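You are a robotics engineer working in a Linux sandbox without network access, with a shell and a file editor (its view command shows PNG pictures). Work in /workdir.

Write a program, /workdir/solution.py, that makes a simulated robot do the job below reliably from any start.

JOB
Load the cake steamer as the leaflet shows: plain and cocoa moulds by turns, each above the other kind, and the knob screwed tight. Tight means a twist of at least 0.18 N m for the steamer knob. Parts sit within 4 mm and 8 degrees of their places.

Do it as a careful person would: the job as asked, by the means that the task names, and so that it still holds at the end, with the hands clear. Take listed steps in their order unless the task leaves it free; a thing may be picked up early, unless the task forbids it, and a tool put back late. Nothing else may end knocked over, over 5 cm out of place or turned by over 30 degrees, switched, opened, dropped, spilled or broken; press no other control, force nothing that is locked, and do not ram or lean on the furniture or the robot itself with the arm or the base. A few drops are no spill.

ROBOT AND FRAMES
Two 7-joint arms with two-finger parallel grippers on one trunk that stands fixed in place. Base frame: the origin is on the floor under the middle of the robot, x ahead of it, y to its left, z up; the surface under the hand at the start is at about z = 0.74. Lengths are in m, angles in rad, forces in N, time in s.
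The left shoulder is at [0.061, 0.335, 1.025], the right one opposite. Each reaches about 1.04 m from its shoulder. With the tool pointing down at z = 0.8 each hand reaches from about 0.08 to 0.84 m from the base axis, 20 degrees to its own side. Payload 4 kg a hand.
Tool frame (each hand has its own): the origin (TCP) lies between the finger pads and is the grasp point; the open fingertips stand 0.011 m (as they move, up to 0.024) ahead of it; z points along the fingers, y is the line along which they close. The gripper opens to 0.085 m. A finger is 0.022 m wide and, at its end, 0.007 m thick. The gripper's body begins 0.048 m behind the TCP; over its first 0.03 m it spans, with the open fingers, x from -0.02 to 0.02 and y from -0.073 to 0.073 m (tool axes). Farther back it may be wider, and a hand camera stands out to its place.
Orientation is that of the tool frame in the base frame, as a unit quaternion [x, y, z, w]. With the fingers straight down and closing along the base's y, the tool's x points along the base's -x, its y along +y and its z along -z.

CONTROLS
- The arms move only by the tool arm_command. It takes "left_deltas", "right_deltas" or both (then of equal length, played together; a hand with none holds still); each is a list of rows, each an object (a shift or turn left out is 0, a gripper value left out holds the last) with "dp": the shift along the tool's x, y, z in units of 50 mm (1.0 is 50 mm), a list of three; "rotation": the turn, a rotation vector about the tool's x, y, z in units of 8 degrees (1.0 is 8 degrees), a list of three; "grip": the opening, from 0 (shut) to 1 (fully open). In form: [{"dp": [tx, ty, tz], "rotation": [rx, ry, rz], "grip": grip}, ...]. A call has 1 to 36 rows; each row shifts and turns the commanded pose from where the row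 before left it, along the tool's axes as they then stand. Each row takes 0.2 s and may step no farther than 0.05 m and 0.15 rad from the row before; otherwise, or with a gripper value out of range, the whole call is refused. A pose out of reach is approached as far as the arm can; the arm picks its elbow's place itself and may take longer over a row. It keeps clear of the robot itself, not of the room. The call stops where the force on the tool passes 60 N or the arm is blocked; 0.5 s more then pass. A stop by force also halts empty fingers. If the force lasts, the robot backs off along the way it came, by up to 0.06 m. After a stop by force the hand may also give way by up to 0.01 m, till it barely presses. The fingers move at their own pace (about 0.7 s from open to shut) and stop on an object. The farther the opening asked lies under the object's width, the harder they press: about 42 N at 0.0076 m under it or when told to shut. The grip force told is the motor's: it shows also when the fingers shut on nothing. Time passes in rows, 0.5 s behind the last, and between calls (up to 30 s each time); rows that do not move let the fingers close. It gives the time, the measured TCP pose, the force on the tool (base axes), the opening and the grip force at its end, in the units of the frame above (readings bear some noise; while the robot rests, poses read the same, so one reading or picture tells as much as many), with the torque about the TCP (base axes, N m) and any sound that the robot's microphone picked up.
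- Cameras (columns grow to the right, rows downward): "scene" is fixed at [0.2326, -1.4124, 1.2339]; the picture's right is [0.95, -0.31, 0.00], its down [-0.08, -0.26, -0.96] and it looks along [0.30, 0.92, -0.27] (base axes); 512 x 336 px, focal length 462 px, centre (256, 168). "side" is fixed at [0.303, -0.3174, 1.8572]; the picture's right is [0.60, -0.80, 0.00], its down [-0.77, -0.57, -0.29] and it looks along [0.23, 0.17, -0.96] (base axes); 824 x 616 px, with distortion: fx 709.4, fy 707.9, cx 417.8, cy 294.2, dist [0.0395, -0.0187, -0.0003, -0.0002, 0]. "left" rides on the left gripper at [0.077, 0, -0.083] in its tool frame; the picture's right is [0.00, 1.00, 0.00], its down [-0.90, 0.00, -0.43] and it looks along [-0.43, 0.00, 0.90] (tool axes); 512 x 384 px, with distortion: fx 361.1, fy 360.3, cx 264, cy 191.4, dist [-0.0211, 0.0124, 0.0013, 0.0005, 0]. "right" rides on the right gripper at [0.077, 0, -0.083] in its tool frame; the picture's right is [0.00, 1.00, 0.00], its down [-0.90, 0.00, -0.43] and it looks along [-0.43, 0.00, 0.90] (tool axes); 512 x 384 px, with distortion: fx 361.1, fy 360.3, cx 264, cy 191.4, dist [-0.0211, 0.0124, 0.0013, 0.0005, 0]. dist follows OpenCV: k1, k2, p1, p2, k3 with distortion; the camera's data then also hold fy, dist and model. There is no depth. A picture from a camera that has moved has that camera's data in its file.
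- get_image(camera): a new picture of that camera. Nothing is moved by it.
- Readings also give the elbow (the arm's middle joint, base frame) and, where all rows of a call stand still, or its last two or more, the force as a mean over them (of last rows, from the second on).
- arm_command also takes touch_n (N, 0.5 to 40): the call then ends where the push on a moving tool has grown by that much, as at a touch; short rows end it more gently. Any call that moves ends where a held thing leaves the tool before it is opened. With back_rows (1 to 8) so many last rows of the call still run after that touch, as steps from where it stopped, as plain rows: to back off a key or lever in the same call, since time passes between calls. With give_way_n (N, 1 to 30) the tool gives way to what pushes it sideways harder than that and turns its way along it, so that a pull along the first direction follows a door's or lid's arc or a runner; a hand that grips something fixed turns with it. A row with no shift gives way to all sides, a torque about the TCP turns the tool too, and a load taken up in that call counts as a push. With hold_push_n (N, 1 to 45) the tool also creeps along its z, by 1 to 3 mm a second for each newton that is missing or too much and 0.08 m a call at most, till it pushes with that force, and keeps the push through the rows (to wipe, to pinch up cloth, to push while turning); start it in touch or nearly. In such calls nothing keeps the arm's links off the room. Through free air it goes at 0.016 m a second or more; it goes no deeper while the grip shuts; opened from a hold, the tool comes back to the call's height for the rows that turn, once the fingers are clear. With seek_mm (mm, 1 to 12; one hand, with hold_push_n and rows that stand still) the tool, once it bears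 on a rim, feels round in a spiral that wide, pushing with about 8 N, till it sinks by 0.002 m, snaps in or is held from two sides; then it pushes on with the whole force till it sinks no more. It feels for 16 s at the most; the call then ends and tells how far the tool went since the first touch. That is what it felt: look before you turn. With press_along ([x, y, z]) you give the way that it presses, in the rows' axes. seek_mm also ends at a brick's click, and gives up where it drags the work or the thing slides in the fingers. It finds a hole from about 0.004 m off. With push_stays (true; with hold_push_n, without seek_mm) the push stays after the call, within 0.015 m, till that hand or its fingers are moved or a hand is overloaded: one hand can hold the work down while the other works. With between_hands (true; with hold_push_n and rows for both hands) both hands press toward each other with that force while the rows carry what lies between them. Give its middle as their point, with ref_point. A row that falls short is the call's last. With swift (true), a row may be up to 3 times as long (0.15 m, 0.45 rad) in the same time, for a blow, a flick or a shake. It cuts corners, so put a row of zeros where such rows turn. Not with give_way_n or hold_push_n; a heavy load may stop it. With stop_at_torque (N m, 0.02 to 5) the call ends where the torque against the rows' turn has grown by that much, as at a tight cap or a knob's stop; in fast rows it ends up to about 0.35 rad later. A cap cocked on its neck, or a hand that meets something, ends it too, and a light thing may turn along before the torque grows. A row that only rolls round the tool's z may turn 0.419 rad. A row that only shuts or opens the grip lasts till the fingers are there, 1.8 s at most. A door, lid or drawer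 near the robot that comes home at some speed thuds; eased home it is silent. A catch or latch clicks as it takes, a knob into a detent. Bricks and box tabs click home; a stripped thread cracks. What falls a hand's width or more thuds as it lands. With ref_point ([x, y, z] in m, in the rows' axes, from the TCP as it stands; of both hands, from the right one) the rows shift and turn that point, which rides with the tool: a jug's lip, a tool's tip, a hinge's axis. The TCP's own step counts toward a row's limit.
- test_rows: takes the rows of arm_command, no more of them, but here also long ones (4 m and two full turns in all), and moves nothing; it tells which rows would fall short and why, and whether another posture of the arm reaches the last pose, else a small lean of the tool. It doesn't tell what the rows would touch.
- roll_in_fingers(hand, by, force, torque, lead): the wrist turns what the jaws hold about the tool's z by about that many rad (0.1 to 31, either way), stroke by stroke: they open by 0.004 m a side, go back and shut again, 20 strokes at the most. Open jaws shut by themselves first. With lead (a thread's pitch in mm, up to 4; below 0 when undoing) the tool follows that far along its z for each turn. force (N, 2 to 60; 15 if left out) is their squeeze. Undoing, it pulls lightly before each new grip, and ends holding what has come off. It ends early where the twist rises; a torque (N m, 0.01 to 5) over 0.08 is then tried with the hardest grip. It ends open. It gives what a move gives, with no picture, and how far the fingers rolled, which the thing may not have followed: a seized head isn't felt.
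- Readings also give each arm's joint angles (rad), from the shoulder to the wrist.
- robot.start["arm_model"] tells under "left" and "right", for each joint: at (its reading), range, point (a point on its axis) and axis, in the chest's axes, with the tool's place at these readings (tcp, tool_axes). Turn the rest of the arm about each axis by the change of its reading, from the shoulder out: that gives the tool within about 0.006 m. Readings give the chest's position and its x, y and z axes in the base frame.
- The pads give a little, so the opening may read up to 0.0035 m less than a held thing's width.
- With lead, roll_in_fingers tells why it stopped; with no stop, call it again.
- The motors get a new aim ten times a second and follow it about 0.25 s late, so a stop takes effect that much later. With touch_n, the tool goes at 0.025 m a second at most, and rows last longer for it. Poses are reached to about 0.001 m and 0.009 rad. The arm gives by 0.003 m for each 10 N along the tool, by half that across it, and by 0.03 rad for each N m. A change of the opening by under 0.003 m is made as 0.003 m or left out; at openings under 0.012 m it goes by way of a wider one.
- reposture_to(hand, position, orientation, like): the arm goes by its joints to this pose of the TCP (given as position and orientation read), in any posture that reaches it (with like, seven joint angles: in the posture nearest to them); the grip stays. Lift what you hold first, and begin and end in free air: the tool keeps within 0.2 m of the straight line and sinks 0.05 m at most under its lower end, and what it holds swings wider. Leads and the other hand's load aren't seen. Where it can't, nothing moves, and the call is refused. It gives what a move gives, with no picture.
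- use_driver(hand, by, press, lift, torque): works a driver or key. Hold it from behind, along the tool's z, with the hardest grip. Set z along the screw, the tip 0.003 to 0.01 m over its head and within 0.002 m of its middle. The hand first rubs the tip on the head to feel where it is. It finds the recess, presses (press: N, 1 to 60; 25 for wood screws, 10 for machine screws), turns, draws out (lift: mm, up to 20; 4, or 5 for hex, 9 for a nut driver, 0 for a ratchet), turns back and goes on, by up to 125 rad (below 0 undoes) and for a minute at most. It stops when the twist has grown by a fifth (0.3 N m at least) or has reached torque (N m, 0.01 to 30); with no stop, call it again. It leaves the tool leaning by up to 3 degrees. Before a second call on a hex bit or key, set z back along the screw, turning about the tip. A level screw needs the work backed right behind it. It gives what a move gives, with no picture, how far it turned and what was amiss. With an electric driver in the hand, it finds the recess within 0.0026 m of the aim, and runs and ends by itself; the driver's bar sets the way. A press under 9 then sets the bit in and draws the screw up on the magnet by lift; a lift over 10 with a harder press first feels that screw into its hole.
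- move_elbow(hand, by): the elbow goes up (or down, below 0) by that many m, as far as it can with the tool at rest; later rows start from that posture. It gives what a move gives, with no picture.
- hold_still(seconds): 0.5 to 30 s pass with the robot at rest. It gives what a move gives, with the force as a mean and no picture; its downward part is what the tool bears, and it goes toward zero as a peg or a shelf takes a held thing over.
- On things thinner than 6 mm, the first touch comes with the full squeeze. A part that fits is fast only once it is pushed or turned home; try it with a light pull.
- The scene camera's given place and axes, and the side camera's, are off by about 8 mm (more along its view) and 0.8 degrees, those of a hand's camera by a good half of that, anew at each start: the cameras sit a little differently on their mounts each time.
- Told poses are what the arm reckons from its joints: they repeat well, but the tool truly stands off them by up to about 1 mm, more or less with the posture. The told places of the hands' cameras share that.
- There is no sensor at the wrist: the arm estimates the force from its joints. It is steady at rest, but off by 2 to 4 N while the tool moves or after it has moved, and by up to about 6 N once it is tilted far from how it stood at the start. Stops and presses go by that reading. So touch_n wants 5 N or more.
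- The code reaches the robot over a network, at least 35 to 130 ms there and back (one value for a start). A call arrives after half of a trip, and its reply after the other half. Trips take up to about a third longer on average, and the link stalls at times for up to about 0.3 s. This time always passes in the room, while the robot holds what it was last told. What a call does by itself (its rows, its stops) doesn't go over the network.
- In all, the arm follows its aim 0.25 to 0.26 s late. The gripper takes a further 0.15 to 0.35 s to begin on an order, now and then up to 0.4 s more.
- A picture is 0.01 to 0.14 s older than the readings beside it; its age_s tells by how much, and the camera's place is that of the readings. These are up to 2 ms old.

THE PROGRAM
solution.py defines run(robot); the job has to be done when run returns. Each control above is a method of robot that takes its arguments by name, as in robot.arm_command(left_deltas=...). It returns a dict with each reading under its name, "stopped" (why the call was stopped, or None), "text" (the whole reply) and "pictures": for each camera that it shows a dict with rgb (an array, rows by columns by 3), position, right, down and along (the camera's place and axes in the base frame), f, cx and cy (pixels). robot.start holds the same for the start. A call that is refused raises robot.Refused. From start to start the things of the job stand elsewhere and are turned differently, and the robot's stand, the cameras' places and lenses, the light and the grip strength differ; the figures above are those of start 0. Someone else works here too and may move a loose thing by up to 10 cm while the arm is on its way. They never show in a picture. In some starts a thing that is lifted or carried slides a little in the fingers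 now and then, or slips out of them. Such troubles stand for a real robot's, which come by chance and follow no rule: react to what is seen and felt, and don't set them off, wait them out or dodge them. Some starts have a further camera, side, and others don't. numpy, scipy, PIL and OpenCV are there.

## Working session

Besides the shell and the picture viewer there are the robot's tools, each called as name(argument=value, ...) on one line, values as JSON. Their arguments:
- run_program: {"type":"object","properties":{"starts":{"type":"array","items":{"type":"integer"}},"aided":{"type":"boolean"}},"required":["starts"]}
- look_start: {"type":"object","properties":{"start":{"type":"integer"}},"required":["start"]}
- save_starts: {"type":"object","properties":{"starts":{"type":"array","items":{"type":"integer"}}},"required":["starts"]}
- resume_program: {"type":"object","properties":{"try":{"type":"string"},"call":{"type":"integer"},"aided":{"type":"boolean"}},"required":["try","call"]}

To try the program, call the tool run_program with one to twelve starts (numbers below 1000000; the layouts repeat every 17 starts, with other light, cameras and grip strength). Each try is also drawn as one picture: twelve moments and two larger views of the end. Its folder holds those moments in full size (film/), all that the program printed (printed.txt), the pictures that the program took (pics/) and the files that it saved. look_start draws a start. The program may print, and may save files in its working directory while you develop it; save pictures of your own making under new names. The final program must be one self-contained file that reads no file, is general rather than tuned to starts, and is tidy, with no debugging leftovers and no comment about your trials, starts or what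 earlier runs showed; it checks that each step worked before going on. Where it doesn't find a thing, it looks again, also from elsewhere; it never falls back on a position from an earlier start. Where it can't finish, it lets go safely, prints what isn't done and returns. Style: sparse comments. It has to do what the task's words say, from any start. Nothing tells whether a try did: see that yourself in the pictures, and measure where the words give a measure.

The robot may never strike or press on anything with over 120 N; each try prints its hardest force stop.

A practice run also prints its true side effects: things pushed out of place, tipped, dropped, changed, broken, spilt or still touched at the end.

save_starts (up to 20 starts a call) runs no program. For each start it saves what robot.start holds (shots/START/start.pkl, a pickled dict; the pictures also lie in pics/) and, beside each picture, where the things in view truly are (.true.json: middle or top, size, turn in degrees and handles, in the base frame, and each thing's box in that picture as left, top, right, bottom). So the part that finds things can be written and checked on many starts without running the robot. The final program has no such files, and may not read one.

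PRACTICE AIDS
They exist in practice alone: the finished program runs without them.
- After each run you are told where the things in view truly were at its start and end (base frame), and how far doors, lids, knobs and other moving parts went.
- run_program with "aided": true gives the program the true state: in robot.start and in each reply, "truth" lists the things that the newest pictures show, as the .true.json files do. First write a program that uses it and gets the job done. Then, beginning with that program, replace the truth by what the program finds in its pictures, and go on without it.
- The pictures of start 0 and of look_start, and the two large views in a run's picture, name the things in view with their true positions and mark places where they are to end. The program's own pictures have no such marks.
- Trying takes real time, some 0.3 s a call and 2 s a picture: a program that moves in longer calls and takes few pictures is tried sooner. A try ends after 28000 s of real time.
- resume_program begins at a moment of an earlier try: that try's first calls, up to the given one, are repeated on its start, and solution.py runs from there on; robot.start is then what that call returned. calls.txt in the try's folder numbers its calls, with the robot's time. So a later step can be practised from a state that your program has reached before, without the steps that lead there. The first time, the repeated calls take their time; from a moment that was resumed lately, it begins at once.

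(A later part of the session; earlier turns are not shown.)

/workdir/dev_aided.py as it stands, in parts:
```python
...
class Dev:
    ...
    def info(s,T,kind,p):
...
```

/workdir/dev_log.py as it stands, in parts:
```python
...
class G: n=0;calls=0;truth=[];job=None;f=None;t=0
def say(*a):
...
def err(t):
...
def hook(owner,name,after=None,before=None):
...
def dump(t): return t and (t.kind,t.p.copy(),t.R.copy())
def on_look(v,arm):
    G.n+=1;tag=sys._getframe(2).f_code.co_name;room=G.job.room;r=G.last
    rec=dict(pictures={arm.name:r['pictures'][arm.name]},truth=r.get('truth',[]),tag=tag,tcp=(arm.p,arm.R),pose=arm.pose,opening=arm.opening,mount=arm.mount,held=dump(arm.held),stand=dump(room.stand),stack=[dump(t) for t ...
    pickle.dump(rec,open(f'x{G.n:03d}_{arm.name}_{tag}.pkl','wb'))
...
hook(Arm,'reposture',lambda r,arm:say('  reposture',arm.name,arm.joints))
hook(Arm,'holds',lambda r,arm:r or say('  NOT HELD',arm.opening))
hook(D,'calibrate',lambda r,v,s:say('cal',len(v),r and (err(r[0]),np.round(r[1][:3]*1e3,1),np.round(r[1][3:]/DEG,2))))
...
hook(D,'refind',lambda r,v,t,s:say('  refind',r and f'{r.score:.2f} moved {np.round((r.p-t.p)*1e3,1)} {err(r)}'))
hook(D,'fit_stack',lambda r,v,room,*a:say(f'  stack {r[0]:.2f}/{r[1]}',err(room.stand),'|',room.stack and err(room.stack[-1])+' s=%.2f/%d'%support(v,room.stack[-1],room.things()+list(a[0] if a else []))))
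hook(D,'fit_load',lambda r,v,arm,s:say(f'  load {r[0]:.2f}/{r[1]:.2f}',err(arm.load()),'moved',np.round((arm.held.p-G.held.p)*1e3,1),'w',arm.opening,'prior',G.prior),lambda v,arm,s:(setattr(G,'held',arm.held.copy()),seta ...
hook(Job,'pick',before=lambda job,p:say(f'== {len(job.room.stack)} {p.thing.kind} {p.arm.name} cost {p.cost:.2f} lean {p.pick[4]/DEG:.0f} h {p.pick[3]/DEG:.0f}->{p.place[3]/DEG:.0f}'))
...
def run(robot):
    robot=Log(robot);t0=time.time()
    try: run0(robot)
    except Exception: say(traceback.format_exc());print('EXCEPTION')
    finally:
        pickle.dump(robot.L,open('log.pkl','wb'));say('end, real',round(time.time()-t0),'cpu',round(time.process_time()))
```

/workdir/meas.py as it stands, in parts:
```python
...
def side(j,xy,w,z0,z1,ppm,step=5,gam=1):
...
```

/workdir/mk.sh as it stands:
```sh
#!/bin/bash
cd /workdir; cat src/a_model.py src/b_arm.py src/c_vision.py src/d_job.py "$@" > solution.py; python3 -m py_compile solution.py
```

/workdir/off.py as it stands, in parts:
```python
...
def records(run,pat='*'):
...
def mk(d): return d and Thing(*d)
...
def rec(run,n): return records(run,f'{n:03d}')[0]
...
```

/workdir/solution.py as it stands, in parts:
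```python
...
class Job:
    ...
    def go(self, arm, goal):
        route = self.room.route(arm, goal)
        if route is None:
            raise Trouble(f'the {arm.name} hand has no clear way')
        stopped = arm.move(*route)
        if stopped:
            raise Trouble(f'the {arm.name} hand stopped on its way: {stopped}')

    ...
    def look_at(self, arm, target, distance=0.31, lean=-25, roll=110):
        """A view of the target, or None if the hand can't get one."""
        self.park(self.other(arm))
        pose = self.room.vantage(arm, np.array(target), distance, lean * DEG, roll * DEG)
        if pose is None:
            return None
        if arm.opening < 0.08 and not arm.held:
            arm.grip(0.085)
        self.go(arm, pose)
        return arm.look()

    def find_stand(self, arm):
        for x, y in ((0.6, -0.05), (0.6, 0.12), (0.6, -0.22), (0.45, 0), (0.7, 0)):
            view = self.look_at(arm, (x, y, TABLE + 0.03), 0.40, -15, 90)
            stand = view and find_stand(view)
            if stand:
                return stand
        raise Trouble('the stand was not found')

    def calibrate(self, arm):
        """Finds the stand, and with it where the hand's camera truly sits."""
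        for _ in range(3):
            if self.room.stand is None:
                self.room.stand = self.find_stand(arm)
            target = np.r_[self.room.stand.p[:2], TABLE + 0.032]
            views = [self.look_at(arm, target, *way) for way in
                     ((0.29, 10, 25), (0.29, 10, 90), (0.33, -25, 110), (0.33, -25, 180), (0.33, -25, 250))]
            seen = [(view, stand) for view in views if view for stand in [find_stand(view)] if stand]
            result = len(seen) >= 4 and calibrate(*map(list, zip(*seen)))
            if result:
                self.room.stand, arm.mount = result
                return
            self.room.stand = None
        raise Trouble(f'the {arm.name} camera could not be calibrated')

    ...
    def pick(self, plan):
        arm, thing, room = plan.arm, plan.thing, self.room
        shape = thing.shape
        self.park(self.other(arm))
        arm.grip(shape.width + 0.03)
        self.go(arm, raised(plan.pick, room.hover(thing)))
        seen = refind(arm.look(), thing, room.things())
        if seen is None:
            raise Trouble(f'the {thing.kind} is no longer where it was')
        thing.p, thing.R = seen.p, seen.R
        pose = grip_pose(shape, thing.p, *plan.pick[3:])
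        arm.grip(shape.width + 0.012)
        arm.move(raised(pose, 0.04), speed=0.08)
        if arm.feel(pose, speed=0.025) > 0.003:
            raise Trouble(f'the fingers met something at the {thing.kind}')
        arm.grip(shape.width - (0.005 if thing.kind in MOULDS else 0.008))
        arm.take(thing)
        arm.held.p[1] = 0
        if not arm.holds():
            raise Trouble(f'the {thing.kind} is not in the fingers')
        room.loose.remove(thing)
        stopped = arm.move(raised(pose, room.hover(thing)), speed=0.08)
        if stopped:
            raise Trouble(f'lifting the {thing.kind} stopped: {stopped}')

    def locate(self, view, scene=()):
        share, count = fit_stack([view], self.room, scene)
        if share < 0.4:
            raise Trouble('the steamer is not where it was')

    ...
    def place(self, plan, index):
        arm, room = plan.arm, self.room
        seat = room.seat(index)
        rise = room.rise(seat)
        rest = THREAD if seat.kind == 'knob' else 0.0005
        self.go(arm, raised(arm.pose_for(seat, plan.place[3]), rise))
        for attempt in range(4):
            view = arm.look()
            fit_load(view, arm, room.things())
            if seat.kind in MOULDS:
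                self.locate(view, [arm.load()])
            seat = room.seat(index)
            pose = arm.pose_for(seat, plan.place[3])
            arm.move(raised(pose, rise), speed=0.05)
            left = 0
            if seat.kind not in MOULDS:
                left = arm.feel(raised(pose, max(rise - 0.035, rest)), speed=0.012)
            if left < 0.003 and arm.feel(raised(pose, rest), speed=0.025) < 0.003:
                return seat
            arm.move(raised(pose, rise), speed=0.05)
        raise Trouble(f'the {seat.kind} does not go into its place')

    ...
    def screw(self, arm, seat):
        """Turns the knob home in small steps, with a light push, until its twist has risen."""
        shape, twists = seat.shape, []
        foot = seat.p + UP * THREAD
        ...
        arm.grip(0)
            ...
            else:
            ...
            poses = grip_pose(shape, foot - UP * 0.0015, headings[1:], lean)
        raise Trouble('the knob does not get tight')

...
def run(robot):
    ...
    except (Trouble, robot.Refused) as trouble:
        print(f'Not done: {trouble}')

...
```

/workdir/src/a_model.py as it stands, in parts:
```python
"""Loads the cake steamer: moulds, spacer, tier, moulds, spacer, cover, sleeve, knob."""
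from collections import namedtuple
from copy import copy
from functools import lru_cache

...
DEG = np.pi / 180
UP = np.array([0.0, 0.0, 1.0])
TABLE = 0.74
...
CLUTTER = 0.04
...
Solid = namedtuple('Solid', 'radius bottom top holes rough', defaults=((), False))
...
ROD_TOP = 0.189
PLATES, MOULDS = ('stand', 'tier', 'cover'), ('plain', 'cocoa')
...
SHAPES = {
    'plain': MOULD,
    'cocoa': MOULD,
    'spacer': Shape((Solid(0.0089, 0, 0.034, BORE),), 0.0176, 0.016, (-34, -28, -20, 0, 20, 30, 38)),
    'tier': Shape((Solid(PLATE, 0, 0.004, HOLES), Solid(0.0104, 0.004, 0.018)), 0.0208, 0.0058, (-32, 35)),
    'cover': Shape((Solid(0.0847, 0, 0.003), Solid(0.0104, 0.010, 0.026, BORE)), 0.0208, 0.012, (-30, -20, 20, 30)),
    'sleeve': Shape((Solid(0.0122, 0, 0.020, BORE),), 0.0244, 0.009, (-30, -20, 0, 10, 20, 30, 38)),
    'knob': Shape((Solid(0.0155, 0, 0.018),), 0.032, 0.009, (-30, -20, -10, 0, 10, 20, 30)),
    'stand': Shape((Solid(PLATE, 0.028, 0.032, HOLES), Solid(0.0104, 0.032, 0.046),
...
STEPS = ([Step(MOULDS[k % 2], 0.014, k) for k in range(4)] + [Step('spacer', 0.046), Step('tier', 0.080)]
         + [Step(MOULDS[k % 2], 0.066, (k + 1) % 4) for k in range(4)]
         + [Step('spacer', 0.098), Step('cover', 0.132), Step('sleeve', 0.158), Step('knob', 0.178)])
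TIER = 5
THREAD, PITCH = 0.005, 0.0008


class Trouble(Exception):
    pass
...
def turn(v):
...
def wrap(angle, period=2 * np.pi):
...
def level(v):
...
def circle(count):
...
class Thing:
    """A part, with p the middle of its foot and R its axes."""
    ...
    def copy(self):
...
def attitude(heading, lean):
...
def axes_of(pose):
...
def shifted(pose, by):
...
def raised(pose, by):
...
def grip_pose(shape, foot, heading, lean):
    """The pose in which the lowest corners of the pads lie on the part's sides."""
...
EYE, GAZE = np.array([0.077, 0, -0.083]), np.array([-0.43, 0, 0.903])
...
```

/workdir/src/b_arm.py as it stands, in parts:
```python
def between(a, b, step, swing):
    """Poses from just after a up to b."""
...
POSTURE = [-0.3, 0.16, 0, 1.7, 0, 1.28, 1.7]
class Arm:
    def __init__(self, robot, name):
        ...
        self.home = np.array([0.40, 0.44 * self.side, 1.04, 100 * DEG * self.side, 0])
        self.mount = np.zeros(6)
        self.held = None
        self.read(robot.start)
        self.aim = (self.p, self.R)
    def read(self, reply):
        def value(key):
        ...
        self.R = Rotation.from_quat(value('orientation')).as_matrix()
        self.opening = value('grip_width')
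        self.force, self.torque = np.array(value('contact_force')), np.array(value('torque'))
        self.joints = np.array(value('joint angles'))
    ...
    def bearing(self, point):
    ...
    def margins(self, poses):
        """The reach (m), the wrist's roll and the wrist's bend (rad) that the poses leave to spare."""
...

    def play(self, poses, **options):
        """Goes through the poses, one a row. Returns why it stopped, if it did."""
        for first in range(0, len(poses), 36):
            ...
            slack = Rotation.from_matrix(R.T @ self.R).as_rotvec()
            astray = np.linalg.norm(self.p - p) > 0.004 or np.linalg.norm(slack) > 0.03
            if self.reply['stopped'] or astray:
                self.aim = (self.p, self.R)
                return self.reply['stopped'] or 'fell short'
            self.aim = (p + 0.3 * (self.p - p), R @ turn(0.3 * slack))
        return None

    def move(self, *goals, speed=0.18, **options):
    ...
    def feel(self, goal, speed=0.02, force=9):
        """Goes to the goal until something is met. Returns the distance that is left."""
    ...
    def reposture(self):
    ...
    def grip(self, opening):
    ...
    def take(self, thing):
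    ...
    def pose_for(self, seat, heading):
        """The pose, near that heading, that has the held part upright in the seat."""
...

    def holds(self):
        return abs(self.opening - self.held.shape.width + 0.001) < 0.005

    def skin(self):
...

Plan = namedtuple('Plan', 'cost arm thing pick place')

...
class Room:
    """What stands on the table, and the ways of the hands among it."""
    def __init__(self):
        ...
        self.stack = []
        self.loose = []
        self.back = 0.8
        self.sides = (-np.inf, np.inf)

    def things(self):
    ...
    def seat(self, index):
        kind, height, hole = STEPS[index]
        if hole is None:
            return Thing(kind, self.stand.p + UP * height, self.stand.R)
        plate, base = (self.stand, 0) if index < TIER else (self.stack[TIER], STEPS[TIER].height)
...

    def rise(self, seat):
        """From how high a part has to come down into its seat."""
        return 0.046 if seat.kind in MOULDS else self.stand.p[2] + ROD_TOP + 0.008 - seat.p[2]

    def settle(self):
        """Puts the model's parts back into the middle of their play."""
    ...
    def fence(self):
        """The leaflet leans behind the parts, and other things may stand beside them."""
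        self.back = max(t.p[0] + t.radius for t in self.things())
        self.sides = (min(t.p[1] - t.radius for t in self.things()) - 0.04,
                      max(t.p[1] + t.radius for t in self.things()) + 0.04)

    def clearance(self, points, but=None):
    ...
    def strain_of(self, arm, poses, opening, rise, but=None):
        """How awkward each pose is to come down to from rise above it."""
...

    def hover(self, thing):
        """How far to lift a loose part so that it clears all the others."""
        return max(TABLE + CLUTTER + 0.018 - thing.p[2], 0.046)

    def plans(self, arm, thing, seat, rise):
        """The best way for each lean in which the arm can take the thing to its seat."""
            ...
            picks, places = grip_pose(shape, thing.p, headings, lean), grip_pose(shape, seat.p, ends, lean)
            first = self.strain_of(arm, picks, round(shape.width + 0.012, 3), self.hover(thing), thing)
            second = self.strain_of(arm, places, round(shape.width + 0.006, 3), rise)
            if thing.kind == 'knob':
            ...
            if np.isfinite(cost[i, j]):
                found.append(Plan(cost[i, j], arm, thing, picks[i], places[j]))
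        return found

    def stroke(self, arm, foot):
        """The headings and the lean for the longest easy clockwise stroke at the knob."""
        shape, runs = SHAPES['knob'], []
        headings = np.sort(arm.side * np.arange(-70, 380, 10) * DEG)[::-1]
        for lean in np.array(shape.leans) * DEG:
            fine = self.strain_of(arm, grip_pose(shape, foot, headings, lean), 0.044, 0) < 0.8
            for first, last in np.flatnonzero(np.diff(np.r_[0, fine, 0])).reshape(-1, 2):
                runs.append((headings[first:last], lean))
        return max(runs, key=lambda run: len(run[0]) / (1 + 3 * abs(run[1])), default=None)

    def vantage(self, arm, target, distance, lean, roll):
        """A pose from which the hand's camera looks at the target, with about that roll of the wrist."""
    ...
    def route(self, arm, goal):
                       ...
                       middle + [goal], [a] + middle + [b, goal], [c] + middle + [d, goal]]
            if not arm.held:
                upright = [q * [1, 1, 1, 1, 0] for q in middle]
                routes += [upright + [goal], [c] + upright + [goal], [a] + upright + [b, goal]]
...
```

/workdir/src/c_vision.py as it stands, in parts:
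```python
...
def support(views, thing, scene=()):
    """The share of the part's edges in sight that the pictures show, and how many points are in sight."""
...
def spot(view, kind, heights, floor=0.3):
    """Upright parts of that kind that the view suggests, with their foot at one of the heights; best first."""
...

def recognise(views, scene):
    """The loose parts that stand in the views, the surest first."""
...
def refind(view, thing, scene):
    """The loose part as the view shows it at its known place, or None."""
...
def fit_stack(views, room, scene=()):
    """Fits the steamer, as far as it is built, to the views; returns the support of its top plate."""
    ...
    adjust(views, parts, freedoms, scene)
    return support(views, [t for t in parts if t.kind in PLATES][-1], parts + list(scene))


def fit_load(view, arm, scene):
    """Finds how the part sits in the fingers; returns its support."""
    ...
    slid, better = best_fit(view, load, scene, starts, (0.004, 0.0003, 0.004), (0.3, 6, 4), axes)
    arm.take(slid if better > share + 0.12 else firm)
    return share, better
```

```bash
cd /workdir && cp -r src src_v2 && python3 - <<'E'
import re
def sub(f,a,b,n=1):
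    s=open(f).read();assert s.count(a)>=1,(f,a);open(f,'w').write(s.replace(a,b) if n==0 else s.replace(a,b,n))
A,B,C='src/a_model.py','src/b_arm.py','src/c_vision.py'
sub(A,"from copy import copy\n","from copy import copy, deepcopy\n")
sub(A,"Solid(0.0155, 0, 0.018),), 0.032","Solid(0.0152, 0.0005, 0.018),), 0.032")
sub(A,"TIER = 5\nTHREAD, PITCH = 0.005, 0.0008\n","TIER = 5\nSQUEEZE = {'plain': 0.005, 'cocoa': 0.005, 'sleeve': 0.008}\nPITCH, TURNS = 0.0008, 6\nNOTCH = 8 * DEG\n")
sub(B,"""        self.opening = value('grip_width')
""","""        self.opening, self.squeeze = value('grip_width'), value('gripper_force')
""")
sub(B,"""        self.mount = np.zeros(6)
        self.held = None
""","""        self.mount, self.calibrated = np.zeros(6), False
        self.held = None
""")
sub(B,'''    def play(self, poses, **options):
        """Goes through''','''    def play(self, poses, pressing=False, **options):
        """Goes through''')
sub(B,'''            astray = np.linalg.norm(self.p - p) > 0.004 or np.linalg.norm(slack) > 0.03
            if self.reply['stopped'] or astray:
                self.aim = (self.p, self.R)
                return self.reply['stopped'] or 'fell short'
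            self.aim = (p + 0.3 * (self.p - p), R @ turn(0.3 * slack))
        return None
''','''            astray = max(np.linalg.norm(self.p - p) / 0.004, np.linalg.norm(slack) / 0.03) > (2.5 if pressing else 1)
            stopped = self.reply['stopped'] or ('fell short' if astray else None)
            # The arm yields under a load, so only in free air does its pose tell where it was sent.
            share = 1 if stopped else 0 if pressing else 0.3
            self.aim = (p + share * (self.p - p), R @ turn(share * slack))
            if self.held and not self.holds(self.held.shape):
                kind, self.held = self.held.kind, None
                raise Trouble(f'the {kind} slipped out of the fingers')
            if stopped:
                return stopped
        return None
''')
sub(B,'''    def holds(self):
        return abs(self.opening - self.held.shape.width + 0.001) < 0.005
''','''    def holds(self, shape):
        return self.squeeze > 3 and -0.007 < self.opening - shape.width < 0.004

    def lifted(self, by):
        """The pose that much straight above the present one, or as far up as the arm can go."""
        poses = between(self.pose, raised(self.pose, by), 0.005, 1)
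        least = np.minimum(self.margins(self.pose), 0.002)
        fine = np.cumprod((np.transpose(self.margins(poses)) >= least).all(1)).sum()
        return poses[fine - 1] if fine else self.pose
''')
sub(B,"Plan = namedtuple('Plan', 'cost arm thing pick place')","Plan = namedtuple('Plan', 'cost arm thing seat pick place')")
sub(B,"""        self.loose = []
        self.back""","""        self.loose = []
        self.vacant = []
        self.turned = 0
        self.back""")
sub(B,"""        if hole is None:
""","""        if kind == 'knob':
            height += PITCH * max(TURNS - self.turned / (2 * np.pi), 0)
        if hole is None:
""")
sub(B,'''    def rise(self, seat):
        """From how high a part has to come down into its seat."""
        return 0.046 if seat.kind in MOULDS else self.stand.p[2] + ROD_TOP + 0.008 - seat.p[2]
''','''    def top_plate(self):
        return [t for t in [self.stand] + self.stack if t.kind in PLATES][-1]

    def rise(self, thing):
        """How far to lift a part from its place until it is clear of the rod and of all other parts."""
        if level(thing.p - self.stand.p) < 0.02:
            return self.stand.p[2] + ROD_TOP + 0.008 - thing.p[2]
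        return max(TABLE + CLUTTER + 0.018 - thing.p[2], 0.046)
''')
sub(B,'''    def hover(self, thing):
        """How far to lift a loose part so that it clears all the others."""
        return max(TABLE + CLUTTER + 0.018 - thing.p[2], 0.046)

    def plans(self, arm, thing, seat, rise):''','''    def plans(self, arm, thing, seat):''')
sub(B,"self.hover(thing), thing)","self.rise(thing), thing)")
sub(B,"round(shape.width + 0.006, 3), rise)","round(shape.width + 0.006, 3), self.rise(seat))")
sub(B,"Plan(cost[i, j], arm, thing, picks[i], places[j])","Plan(cost[i, j], arm, thing, seat, picks[i], places[j])")
sub(B,'''    def stroke(self, arm, foot):
        """The headings and the lean for the longest easy clockwise stroke at the knob."""
        shape, runs = SHAPES['knob'], []
        headings = np.sort(arm.side * np.arange(-70, 380, 10) * DEG)[::-1]
        for lean in np.array(shape.leans) * DEG:
            fine = self.strain_of(arm, grip_pose(shape, foot, headings, lean), 0.044, 0) < 0.8
            for first, last in np.flatnonzero(np.diff(np.r_[0, fine, 0])).reshape(-1, 2):
                runs.append((headings[first:last], lean))
        return max(runs, key=lambda run: len(run[0]) / (1 + 3 * abs(run[1])), default=None)
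''','''    def passable(self, plan):
        """Whether the hand has a way from the part to its seat."""
        arm = copy(plan.arm)
        arm.p, arm.R = plan.pick[:3], axes_of(plan.pick)
        arm.take(plan.thing)
        arm.pose, arm.opening = raised(plan.pick, self.rise(plan.thing)), plan.thing.shape.width
        return self.route(arm, raised(plan.place, self.rise(plan.seat))) is not None

    def best_plan(self, arms, things, seats):
        plans = [p for arm in arms for thing in things for seat in seats for p in self.plans(arm, thing, seat)]
        return next(filter(self.passable, sorted(plans, key=lambda plan: plan.cost)), None)

    def when_needed(self, thing):
        """The room as it will be at the last step that may call for this part."""
        room = copy(self)
        room.stack, room.loose = list(self.stack), [thing]
        while any(step.kind == thing.kind for step in STEPS[len(room.stack) + 1:]):
            room.stack.append(room.seat(len(room.stack)))
        return room

    def stroke(self, arms):
        """The arm, the headings and the lean for the longest easy clockwise stroke at the knob."""
        knob, runs = self.stack[-1], []
        for arm in arms:
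            headings = np.sort(arm.side * np.arange(-70 * DEG, 380 * DEG, NOTCH))[::-1]
            for lean in np.array(knob.shape.leans) * DEG:
                fine = self.strain_of(arm, grip_pose(knob.shape, knob.p, headings, lean), 0.044, 0, knob) < 0.9
                for first, last in np.flatnonzero(np.diff(np.r_[0, fine, 0])).reshape(-1, 2):
                    runs.append((arm, headings[first:last][:37], lean))
        runs = [run for run in runs if len(run[1]) > 4]
        return max(runs, key=lambda run: len(run[1]) / (1 + 3 * abs(run[2])), default=None)
''')
sub(B,"""            if not arm.held:
                upright""","""            if not arm.held or arm.held.kind not in MOULDS:
                upright""")
sub(B,"""        self.back = max(t.p[0] + t.radius for t in self.things())
        self.sides = (min(t.p[1] - t.radius for t in self.things()) - 0.04,
                      max(t.p[1] + t.radius for t in self.things()) + 0.04)
""","""        self.extent += [t.p + t.radius * np.array(way) for t in self.things() for way in ((1, 1, 0), (1, -1, 0))]
        x, y, _ = np.transpose(self.extent)
        self.back, self.sides = x.max(), (y.min() - 0.04, y.max() + 0.04)
""")
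sub(B,"""        self.back = 0.8
        self.sides = (-np.inf, np.inf)
""","""        self.extent, self.back, self.sides = [], 0.8, (-np.inf, np.inf)
""")
sub(C,"return support(views, [t for t in parts if t.kind in PLATES][-1], parts + list(scene))\n",'''return support(views, room.top_plate(), parts + list(scene))


def follow_turn(view, room):
    """Turns the model with the steamer, going by its lower moulds."""
    trials = []
    for angle in np.array([0, -6, -12]) * DEG:
        trial = deepcopy(room)
        for plate in (trial.stand, trial.stack[TIER]):
            plate.R = turn(UP * angle) @ plate.R
        fit_stack([view], trial)
        shown = [np.prod(support([view], mould, trial.things())) for mould in trial.stack[:4]]
        trials.append((sum(shown), trial.stand, trial.stack))
    _, room.stand, room.stack = max(trials, key=lambda trial: trial[0])
''')
sub(C,"def recognise(views, scene):","def recognise(views, scene):")
E
cat > src/d_job.py <<'E'


# Where to look for loose parts: ahead of the robot, aside from the stand, and the camera's lean and roll.
SIGHTS = [[(0.72, d, -25, 110) for d in (0.07, 0.2, 0.33, 0.45)] + [(0.5, d, -25, 110) for d in (0.45, 0.33, 0.2, 0.07)],
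          [(0.33, d, -25, 110) for d in (0.05, 0.25, 0.45)] + [(x, 0.55, -25, 110) for x in (0.5, 0.7)]
          + [(0.82, d, -25, 180) for d in (0.35, 0.2, 0.05)],
          [(x, d, -10, 180) for x in (0.45, 0.62, 0.78) for d in (0.13, 0.27, 0.4)]]


class Job:
    def __init__(self, robot):
        self.robot = robot
        self.arms = [Arm(robot, 'left'), Arm(robot, 'right')]
        self.room = Room()
        self.plan = None
        self.tight = False

    def other(self, arm):
        return self.arms[arm is self.arms[0]]

    def check(self, arm, stopped):
        if stopped:
            raise Trouble(f'the {arm.name} hand stopped on its way: {stopped}')

    def go(self, arm, goal):
        route = self.room.route(arm, goal)
        if route is None:
            raise Trouble(f'the {arm.name} hand has no clear way')
        self.check(arm, arm.move(*route))

    def park(self, arm):
        if np.linalg.norm((arm.pose - arm.home) * [1, 1, 1, 0.01, 0.01]) > 0.01:
            self.go(arm, arm.home)
        if abs(arm.joints[0] + arm.joints[2] - POSTURE[0]) > 1.5 or abs(arm.joints[4]) > 0.6:
            arm.reposture()

    def look_at(self, arm, target, distance, lean, roll):
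        """A view of the target, or None if the hand can't get one."""
        self.park(self.other(arm))
        pose = self.room.vantage(arm, np.array(target), distance, lean * DEG, roll * DEG)
        if pose is None or self.room.route(arm, pose) is None:
            return None
        if arm.opening < 0.08:
            arm.grip(0.085)
        self.go(arm, pose)
        return arm.look()

    def look_across(self, arm):
        """A view of the steamer from the arm's own side, which leaves the other arm room to work."""
        heading, lean = 285 * DEG * arm.side, 30 * DEG
        tcp = self.room.stand.p + 0.07 * UP - attitude(heading, lean) @ (EYE + 0.42 * GAZE)
        if np.linalg.norm(arm.p - tcp) > 0.02:
            self.go(arm, np.r_[tcp, heading, lean])
        return arm.look()

    def find_stand(self, arm):
        for x, y in ((0.6, -0.05), (0.6, 0.12), (0.6, -0.22), (0.45, 0), (0.7, 0)):
            view = self.look_at(arm, (x, y, TABLE + 0.03), 0.40, -15, 90)
            stand = view and find_stand(view)
            if stand:
                return stand
        raise Trouble('the stand was not found')

    def calibrate(self, arm):
        """Finds the stand, and with it where the hand's camera truly sits."""
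        if self.room.stand is None:
            self.room.stand = self.find_stand(arm)
        target = np.r_[self.room.stand.p[:2], TABLE + 0.032]
        views = [self.look_at(arm, target, *way) for way in
                 ((0.31, 10, 25), (0.31, 10, 90), (0.33, -25, 110), (0.33, -25, 180), (0.33, -25, 250))]
        seen = [(view, stand) for view in views if view for stand in [find_stand(view)] if stand]
        result = len(seen) >= 4 and calibrate(*map(list, zip(*seen)))
        if not result:
            self.room.stand = None
            raise Trouble(f'the {arm.name} camera could not be calibrated')
        self.room.stand, arm.mount = result
        arm.calibrated = True

    def find_steamer(self):
        """Looks from high up for the steamer, which may have been moved."""
        room = self.room
        for arm in sorted(self.arms, key=lambda arm: level(arm.shoulder - room.stand.p)):
            for roll in (90, 180):
                plate = room.top_plate()
                view = self.look_at(arm, plate.p, 0.38, -20, roll)
                for seen in spot(view, plate.kind, [plate.p[2]]) if view else ():
                    trial = deepcopy(room)
                    trial.stand.p += seen.p - plate.p
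                    if not room.stack:
                        trial.stand.R = seen.R
                    if level(seen.p - plate.p) < 0.15 and fit_stack([view], trial)[0] > 0.6:
                        room.stand, room.stack = trial.stand, trial.stack
                        return
        raise Trouble('the steamer was not found again')

    def locate(self, view, room, scene=()):
        """Checks that the steamer is still in its place, and fits the model to it."""
        before = room.stand.p.copy()
        if fit_stack([view], room, scene)[0] < 0.4 or level(room.stand.p - before) > 0.007:
            room.stand.p = before
            room.settle()
            raise Trouble('the steamer is not where it was')

    def from_above(self, arm):
        top = np.r_[self.room.stand.p[:2], TABLE + ROD_TOP]
        return self.look_at(arm, top, 0.17, -25, arm.side * (arm.pose[3] - arm.bearing(top)) / DEG)

    def shows_seated(self, arm):
        """Whether the last part of the stack is seen in its seat, from above or from either side."""
        room = self.room
        for hand, look in ((arm, self.from_above), (self.other(arm), self.look_across), (arm, self.look_across)):
            view = look(hand)
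            if view:
                self.locate(view, room)
                share, count = support([view], room.stack[-1], room.things())
                if share > 0.62 and count > 12:
                    return True
        return False

    def enter(self, arm):
        """Counts the next step as done if its part is seen in its seat."""
        stack = self.room.stack
        stack.append(self.room.seat(len(stack)))
        seated = False
        try:
            seated = self.shows_seated(arm)
        finally:
            if not seated:
                stack.pop()
        return seated

    def missing(self):
        needed = Counter(step.kind for step in STEPS[len(self.room.stack):])
        return needed - Counter(thing.kind for thing in self.room.loose)

    def survey(self):
        room, views = self.room, []
        for sights in SIGHTS:
            for arm in self.arms:
                views += [self.look_at(arm, (x, room.stand.p[1] + arm.side * d, TABLE + 0.01), 0.31, lean, roll)
                          for x, d, lean, roll in sights]
            room.loose = recognise([view for view in views if view], [room.stand] + room.stack)
            if not self.missing():
                break
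        room.fence()

    def free_hands(self):
        """Puts back what is held, and takes the hands straight up out of the work."""
        for arm in self.arms:
            if arm.squeeze > 3 and not arm.held:
                arm.grip(arm.opening + 0.012)
            if arm.held:
                load = arm.load()
                arm.move(arm.lifted(max(self.room.rise(load), 0) if load.p[2] < TABLE + ROD_TOP else 0), speed=0.05)
                self.set_down(arm, self.plan.thing, self.plan.pick[3])
            if arm.p[2] < TABLE + 0.22:
                arm.move(arm.lifted(TABLE + 0.22 - arm.p[2]), speed=0.08)

    def take_stock(self):
        """Finds out afresh where everything is."""
        room = self.room
        self.free_hands()
        if all(arm.calibrated for arm in self.arms):
            self.find_steamer()
        for arm in self.arms:
            if not arm.calibrated:
                self.calibrate(arm)
        if self.plan and len(room.stack) < len(STEPS):
            self.enter(self.plan.arm)
        self.plan = None
        if len(room.stack) < len(STEPS):
            self.survey()

    def pick(self, plan):
        arm, thing, room = plan.arm, plan.thing, self.room
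        shape = thing.shape
        self.park(self.other(arm))
        arm.grip(shape.width + 0.03)
        self.go(arm, raised(plan.pick, room.rise(thing)))
        seen = refind(arm.look(), thing, room.things())
        if seen is None:
            raise Trouble(f'the {thing.kind} is no longer where it was')
        thing.p, thing.R = seen.p, seen.R
        pose = grip_pose(shape, thing.p, *plan.pick[3:])
        arm.grip(shape.width + 0.012)
        self.check(arm, arm.move(raised(pose, 0.04), speed=0.08))
        if arm.feel(pose, speed=0.025) > 0.003:
            raise Trouble(f'the fingers met something at the {thing.kind}')
        arm.grip(shape.width - SQUEEZE.get(thing.kind, 0.012))
        if not arm.holds(shape):
            raise Trouble(f'the {thing.kind} is not in the fingers')
        arm.take(thing)
        arm.held.p[1] = 0
        self.plan = plan
        room.loose.remove(thing)
        self.check(arm, arm.move(raised(pose, room.rise(thing)), speed=0.08))

    def release(self, arm, seat):
        width, arm.held = arm.held.shape.width, None
        arm.grip(width + 0.006)
        self.check(arm, arm.move(arm.lifted(self.room.rise(seat)), speed=0.1))

    def set_down(self, arm, spot, heading):
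        self.go(arm, raised(arm.pose_for(spot, heading), self.room.rise(spot)))
        fit_load(arm.look(), arm, self.room.things())
        pose = arm.pose_for(spot, heading)
        arm.move(raised(pose, self.room.rise(spot)), speed=0.05)
        if arm.feel(raised(pose, -0.003), speed=0.025) > 0.012:
            raise Trouble(f'something is in the way of setting the {spot.kind} down')
        self.room.loose.append(spot)
        self.plan = None
        self.release(arm, spot)

    def make_way(self):
        """Moves aside any part that the growing steamer would come to shut in."""
        room = self.room
        for thing in [t for t in room.loose if t.kind not in PLATES and level(t.p - room.stand.p) < 0.2]:
            later = room.when_needed(thing)
            plan = later.best_plan(self.arms, [thing], [later.seat(len(later.stack))])
            if plan and plan.cost < 3:
                continue
            spots = [Thing(thing.kind, p) for p in room.vacant if level(p - room.stand.p) > 0.2
                     and all(level(p - t.p) > t.radius + 0.03 for t in room.things())]
            plan = room.best_plan(self.arms, [thing], spots)
            if plan:
                self.pick(plan)
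                self.set_down(plan.arm, plan.seat, plan.place[3])

    def check_steamer(self, arm):
        """Looks at the steamer while the hand holds a part over it."""
        if arm.held.kind in MOULDS:
            self.locate(arm.look(), self.room, [arm.load()])
        else:
            self.locate(self.look_across(self.other(arm)), deepcopy(self.room), [arm.load()])

    def start_thread(self, arm):
        """Presses and turns the knob; a light pull then tells whether the thread has taken."""
        arm.feel(raised(arm.pose, -0.005), speed=0.012)
        pressed = Thing('knob', arm.load().p - 0.0035 * UP)
        arm.play([arm.pose_for(pressed, arm.pose[3] - k * NOTCH) for k in range(1, 11)], pressing=True)
        rest = arm.pose
        arm.play([raised(rest, 0.003)] * 2, pressing=True)
        taken = arm.p[2] - rest[2] < 0.0016
        arm.play([rest], pressing=True)
        self.room.turned = 10 * NOTCH * taken
        return taken

    def place(self, plan):
        arm, room = plan.arm, self.room
        index, rise = len(room.stack), room.rise(plan.seat)
        self.go(arm, raised(arm.pose_for(plan.seat, plan.place[3]), rise))
        for offset in np.vstack([np.zeros(3), 0.0015 * circle(3)]):
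            if fit_load(arm.look(), arm, room.things()) < 0.35:
                raise Trouble(f'the {arm.held.kind} sits badly in the fingers')
            self.check_steamer(arm)
            seat = room.seat(index)
            pose = shifted(arm.pose_for(seat, plan.place[3]), offset)
            self.check(arm, arm.move(raised(pose, rise), speed=0.05))
            entered = seat.kind in MOULDS or arm.feel(raised(pose, max(rise - 0.035, 0)), speed=0.012) < 0.005
            if entered and (self.start_thread(arm) if seat.kind == 'knob'
                            else arm.feel(raised(pose, 0.0005), speed=0.025) < 0.003):
                self.check_steamer(arm)
                self.release(arm, seat)
                return
            self.check(arm, arm.move(arm.lifted(pose[2] + rise - arm.p[2]), speed=0.05))
        raise Trouble(f'the {seat.kind} does not go into its place')

    def fill(self):
        room = self.room
        seat = room.seat(len(room.stack))
        needed = sum(step.kind == seat.kind for step in STEPS[len(room.stack):])
        plan = room.best_plan(self.arms, [t for t in room.loose if t.kind == seat.kind][:needed], [seat])
        if plan is None:
            raise Trouble(f'no {seat.kind} was found within reach')
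        arm = plan.arm
        # Each arm stands a little off its told pose, so the one that works does the measuring.
        if seat.kind not in MOULDS and plan.place[4] < 0.4:
            self.park(self.other(arm))
            arm.grip(0.06)
            self.go(arm, raised(plan.place, room.rise(seat) + 0.01))
            self.locate(arm.look(), room)
        elif seat.kind not in MOULDS or not room.stack:
            self.locate(self.from_above(arm) or self.look_across(arm), room)
        self.pick(plan)
        self.place(plan)
        if not self.enter(arm):
            raise Trouble(f'the {seat.kind} is not seen in its place')
        self.plan = None
        if seat.kind in MOULDS:
            room.vacant.append(plan.thing.p)

    def regrip(self, arm, poses):
        """Takes the knob afresh at the start of a stroke."""
        shape = SHAPES['knob']
        arm.grip(shape.width + 0.012)
        self.check(arm, arm.play([pose for pose in poses[::-1] if pose[3] > arm.pose[3] - NOTCH / 2]))
        arm.grip(0)
        if not arm.holds(shape):
            raise Trouble('the knob is not in the fingers')

    def screw(self):
        """Runs the knob down, then turns it on by notches until it takes the pressed-down stand along."""
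        room, shape = self.room, SHAPES['knob']
        stroke = room.stroke(self.arms)
        if stroke is None:
            raise Trouble('no hand has room to turn the knob')
        arm, headings, lean = stroke
        self.locate(self.from_above(arm) or self.look_across(arm), room)
        axis = room.stand.p[:2].copy()
        start = grip_pose(shape, room.stack[-1].p, headings[0], lean)
        arm.grip(shape.width + 0.012)
        self.go(arm, raised(start, 0.03))
        if arm.feel(start, speed=0.025) > 0.003:
            raise Trouble('the fingers met something at the knob')
        ahead, yaws, twists = [], [], []
        while not self.tight:
            if room.turned > (2 * TURNS + 1) * 2 * np.pi:
                raise Trouble('the knob does not get tight')
            if not len(ahead):
                poses = grip_pose(shape, np.r_[axis, room.stack[-1].p[2]], headings, lean)
                self.regrip(arm, poses)
                ahead = poses[1:] - np.outer(headings[0] - headings[1:], [0, 0, PITCH / (2 * np.pi), 0, 0])
            count = max(int(((TURNS - 0.4) * 2 * np.pi - room.turned) / NOTCH), 1)
            step, ahead = ahead[:count], ahead[count:]
            self.check(arm, arm.play(raised(step, -0.003 if count == 1 else -0.001), pressing=True))
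            room.turned += len(step) * NOTCH
            follow_turn(self.look_across(self.other(arm)), room)
            yaws.append(room.stand.yaw)
            if count == 1:
                twists.append(arm.torque[2])
                dragged = wrap(yaws[-3:][0] - yaws[-1]) > 4 * DEG
                self.tight = dragged or np.mean(twists[-4:]) - np.median(twists) > 0.27
        arm.grip(shape.width + 0.012)
        self.check(arm, arm.move(arm.lifted(0.03), speed=0.1))
        room.turned = max(room.turned, TURNS * 2 * np.pi)
        self.tight = self.shows_seated(arm)
        if not self.tight:
            raise Trouble('the knob binds before it is down')

    def work(self):
        for arm in self.arms:
            arm.reposture()
        troubles, sure = 0, False
        while not self.tight:
            try:
                if not sure:
                    self.take_stock()
                    sure = True
                if len(self.room.stack) < len(STEPS):
                    self.make_way()
                    self.fill()
                else:
                    self.screw()
                troubles = 0
            except (Trouble, self.robot.Refused):
                troubles, sure = troubles + 1, False
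                if troubles == 5:
                    raise

    def leave(self):
        self.free_hands()
        for arm in self.arms:
            self.park(arm)


def run(robot):
    job = Job(robot)
    for task in (job.work, job.leave):
        try:
            task()
        except (Trouble, robot.Refused) as trouble:
            print(f'Stopped: {trouble}.')
    if not job.tight:
        steps = [step.kind for step in STEPS[len(job.room.stack):]]
        print('Not done: ' + ', '.join([f'putting in the {kind}' for kind in steps] + ['screwing the knob tight']))
E
python3 - <<'E'
def sub(f,a,b,n=1):
    s=open(f).read();assert s.count(a)>=1,(f,a);open(f,'w').write(s.replace(a,b) if n==0 else s.replace(a,b,n))
import os;os.chdir('/workdir')
sub('src/a_model.py','from collections import namedtuple','from collections import Counter, namedtuple')
sub('src/c_vision.py',"    arm.take(slid if better > share + 0.12 else firm)\n    return share, better","    arm.take(slid if better > share + 0.12 else firm)\n    return max(share, better)")
L='dev_log.py'
sub(L,"hook(Arm,'holds',lambda r,arm:r or say('  NOT HELD',arm.opening))","hook(Arm,'holds',lambda r,arm,sh:r or say('  NOT HELD',arm.opening,arm.squeeze))\nhook(D,'follow_turn',lambda r,v,room:say(f'  turned {room.turned/2/np.pi:.2f} yaw {room.stand.yaw/DEG:.1f}',err(room.stand),*[(round(a.p[2],4),np.round(a.force,0).tolist(),a.torque[2]) for a in G.job.arms if a.squeeze>3],[(t.info['yaw'],t.info['centre']) for t in G.truth if t.kind in('knob','stand')]))\nhook(Job,'start_thread',lambda r,job,arm:say('  thread',r,[(x[2][arm.name+'_position'][2],x[2][arm.name+'_contact_force'][2]) for x in job.robot.L[-4:]]))\nhook(Job,'take_stock',before=lambda job:say('TAKE STOCK'))\nhook(Job,'set_down',before=lambda job,arm,s,h:say('SET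 DOWN',s.kind,np.round(s.p,3)))\nhook(Job,'shows_seated',lambda r,job,arm:r or say('NOT SEATED'))")
sub(L,"hook(D,'fit_stack',lambda r,v,room,*a:say(","hook(D,'fit_stack',lambda r,v,room,*a:sys._getframe(2).f_code.co_name=='follow_turn' or say(")
sub(L,"say(f'  load {r[0]:.2f}/{r[1]:.2f}',","say(f'  load {r:.2f}/%.2f'%support([v],arm.load(),s)[0],")
sub(L,"say(traceback.format_exc());print('EXCEPTION')","say(traceback.format_exc());print('EXCEPTION')")
sub(L,"tag=sys._getframe(2).f_code.co_name","tag=sys._getframe(2).f_code.co_name")
sub(L,"loose=[dump(t) for t in room.loose],call=G.calls)","loose=[dump(t) for t in room.loose],call=G.calls,turned=room.turned,vacant=list(room.vacant),extent=list(room.extent),mounts=[a.mount for a in G.job.arms])")
E
cat > resume.py <<'E'
"""python3 resume.py RUN N : builds solution.py that resumes with the state of look N; prints the call to resume at"""
import sys,subprocess
from off import *
run,n=sys.argv[1],int(sys.argv[2]);r=rec(run,n)
if 'mounts' not in r:
    m={list(q['pictures'])[0]:q['mount'] for q in records(run)};r['mounts']=[m['left'],m['right']];r['turned']=0;r['vacant']=[];r['extent']=[]
st={k:r[k] for k in('stand','stack','loose','mounts','turned','vacant','extent')}
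open('/tmp/res.py','w').write(f'''
ST=pickle.loads({pickle.dumps(st)!r})
def restore(job):
    room=job.room;room.stand=Thing(*ST['stand']);room.stack=[Thing(*d) for d in ST['stack']];room.loose=[Thing(*d) for d in ST['loose']]
    room.turned,room.vacant,room.extent=ST['turned'],ST['vacant'],ST['extent'];room.fence()
    for a,m in zip(job.arms,ST['mounts']): a.mount=m;a.calibrated=True
    rp,ts=Arm.reposture,Job.take_stock;n=[0]
    def rp2(a):
        n[0]+=1
        if n[0]>2: rp(a)
    def ts2(j): Job.take_stock=ts
    Arm.reposture=rp2;Job.take_stock=ts2
hook(Job,'__init__',lambda r,job,robot:restore(job))
''')
subprocess.run(['./mk.sh','dev_log.py','/tmp/res.py']+sys.argv[3:]);print('resume at call',r['call'],r['tag'],len(r['stack']))
E
./mk.sh dev_log.py; python3 resume.py 021_start0 71; sed -n 295,301p runs/021_start0/calls.txt | cut -c1-100
```

```text
resume at call 299 look_at 13
295 488.3 s arm_command
296 489.2 s arm_command
297 491.0 s arm_command
298 492.6 s arm_command
299 492.6 s get_image
300 497.0 s arm_command
301 498.4 s arm_command
```

resume_program(try="021_start0", call=298, aided=true)

```text
start 0: the program ran to its end; ended at 758 s after 134 calls; force stops 0; side effects: none; picture: runs/022_start0/film.png
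truly, at the start (base frame, m): steamer stand middle [0.646, -0.144, 0.834], turned 4.0 degrees; steamer tier middle [0.717, 0.155, 0.753], turned -90.0 degrees; drip cover middle [0.71, -0.498, 0.757], turned 79.0 degrees; spacer tube middle [0.61, 0.08, 0.761], turned 85.0 degrees; spacer tube middle [0.659, -0.353, 0.761], turned 180.0 degrees; grip sleeve middle [0.796, -0.01, 0.754], turned 80.0 degrees; plain batter mould middle [0.542, 0.116, 0.76], turned -164.0 degrees; cocoa batter mould middle [0.55, 0.011, 0.76], turned 135.0 degrees; cocoa batter mould middle [0.65, 0.018, 0.76], turned -90.0 degrees; plain batter mould middle [0.539, 0.212, 0.76], turned -11.0 degrees; cocoa batter mould middle [0.58, -0.349, 0.76], turned 161.0 degrees; plain batter mould middle [0.565, -0.535, 0.76], turned -90.0 degrees; plain batter mould middle [0.565, -0.445, 0.76], turned -90.0 degrees; cocoa batter mould middle [0.413, -0.412, 0.756], turned -82.0 degrees; steamer knob middle [0.777, -0.345, 0.753], turned -90.0 degrees; brown baking tray middle [0.665, -0.44, 0.746], turned -90.0 degrees
truly, at the end (base frame, m): steamer stand middle [0.645, -0.145, 0.834], turned 1.0 degrees; steamer tier middle [0.645, -0.145, 0.829], turned -89.0 degrees; drip cover middle [0.645, -0.145, 0.885], turned 76.0 degrees; spacer tube middle [0.645, -0.144, 0.803], turned 83.0 degrees; spacer tube middle [0.644, -0.145, 0.855], turned 177.0 degrees; grip sleeve middle [0.645, -0.145, 0.908], turned 77.0 degrees; plain batter mould middle [0.684, -0.181, 0.822], turned -167.0 degrees; cocoa batter mould middle [0.609, -0.183, 0.822], turned 132.0 degrees; cocoa batter mould middle [0.608, -0.108, 0.771], turned -93.0 degrees; plain batter mould middle [0.682, -0.106, 0.771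], turned -15.0 degrees; cocoa batter mould middle [0.683, -0.18, 0.771], turned 158.0 degrees; plain batter mould middle [0.609, -0.108, 0.822], turned -93.0 degrees; plain batter mould middle [0.609, -0.182, 0.771], turned -93.0 degrees; cocoa batter mould middle [0.682, -0.106, 0.822], turned -135.0 degrees; steamer knob middle [0.645, -0.145, 0.927], turned -102.0 degrees; checked tea towel middle [0.657, 0.375, 0.762], its own corners [[0.574, 0.446, 0.745], [0.574, 0.314, 0.745], [0.729, 0.306, 0.78], [0.699, 0.446, 0.746]], 21% lying open
```

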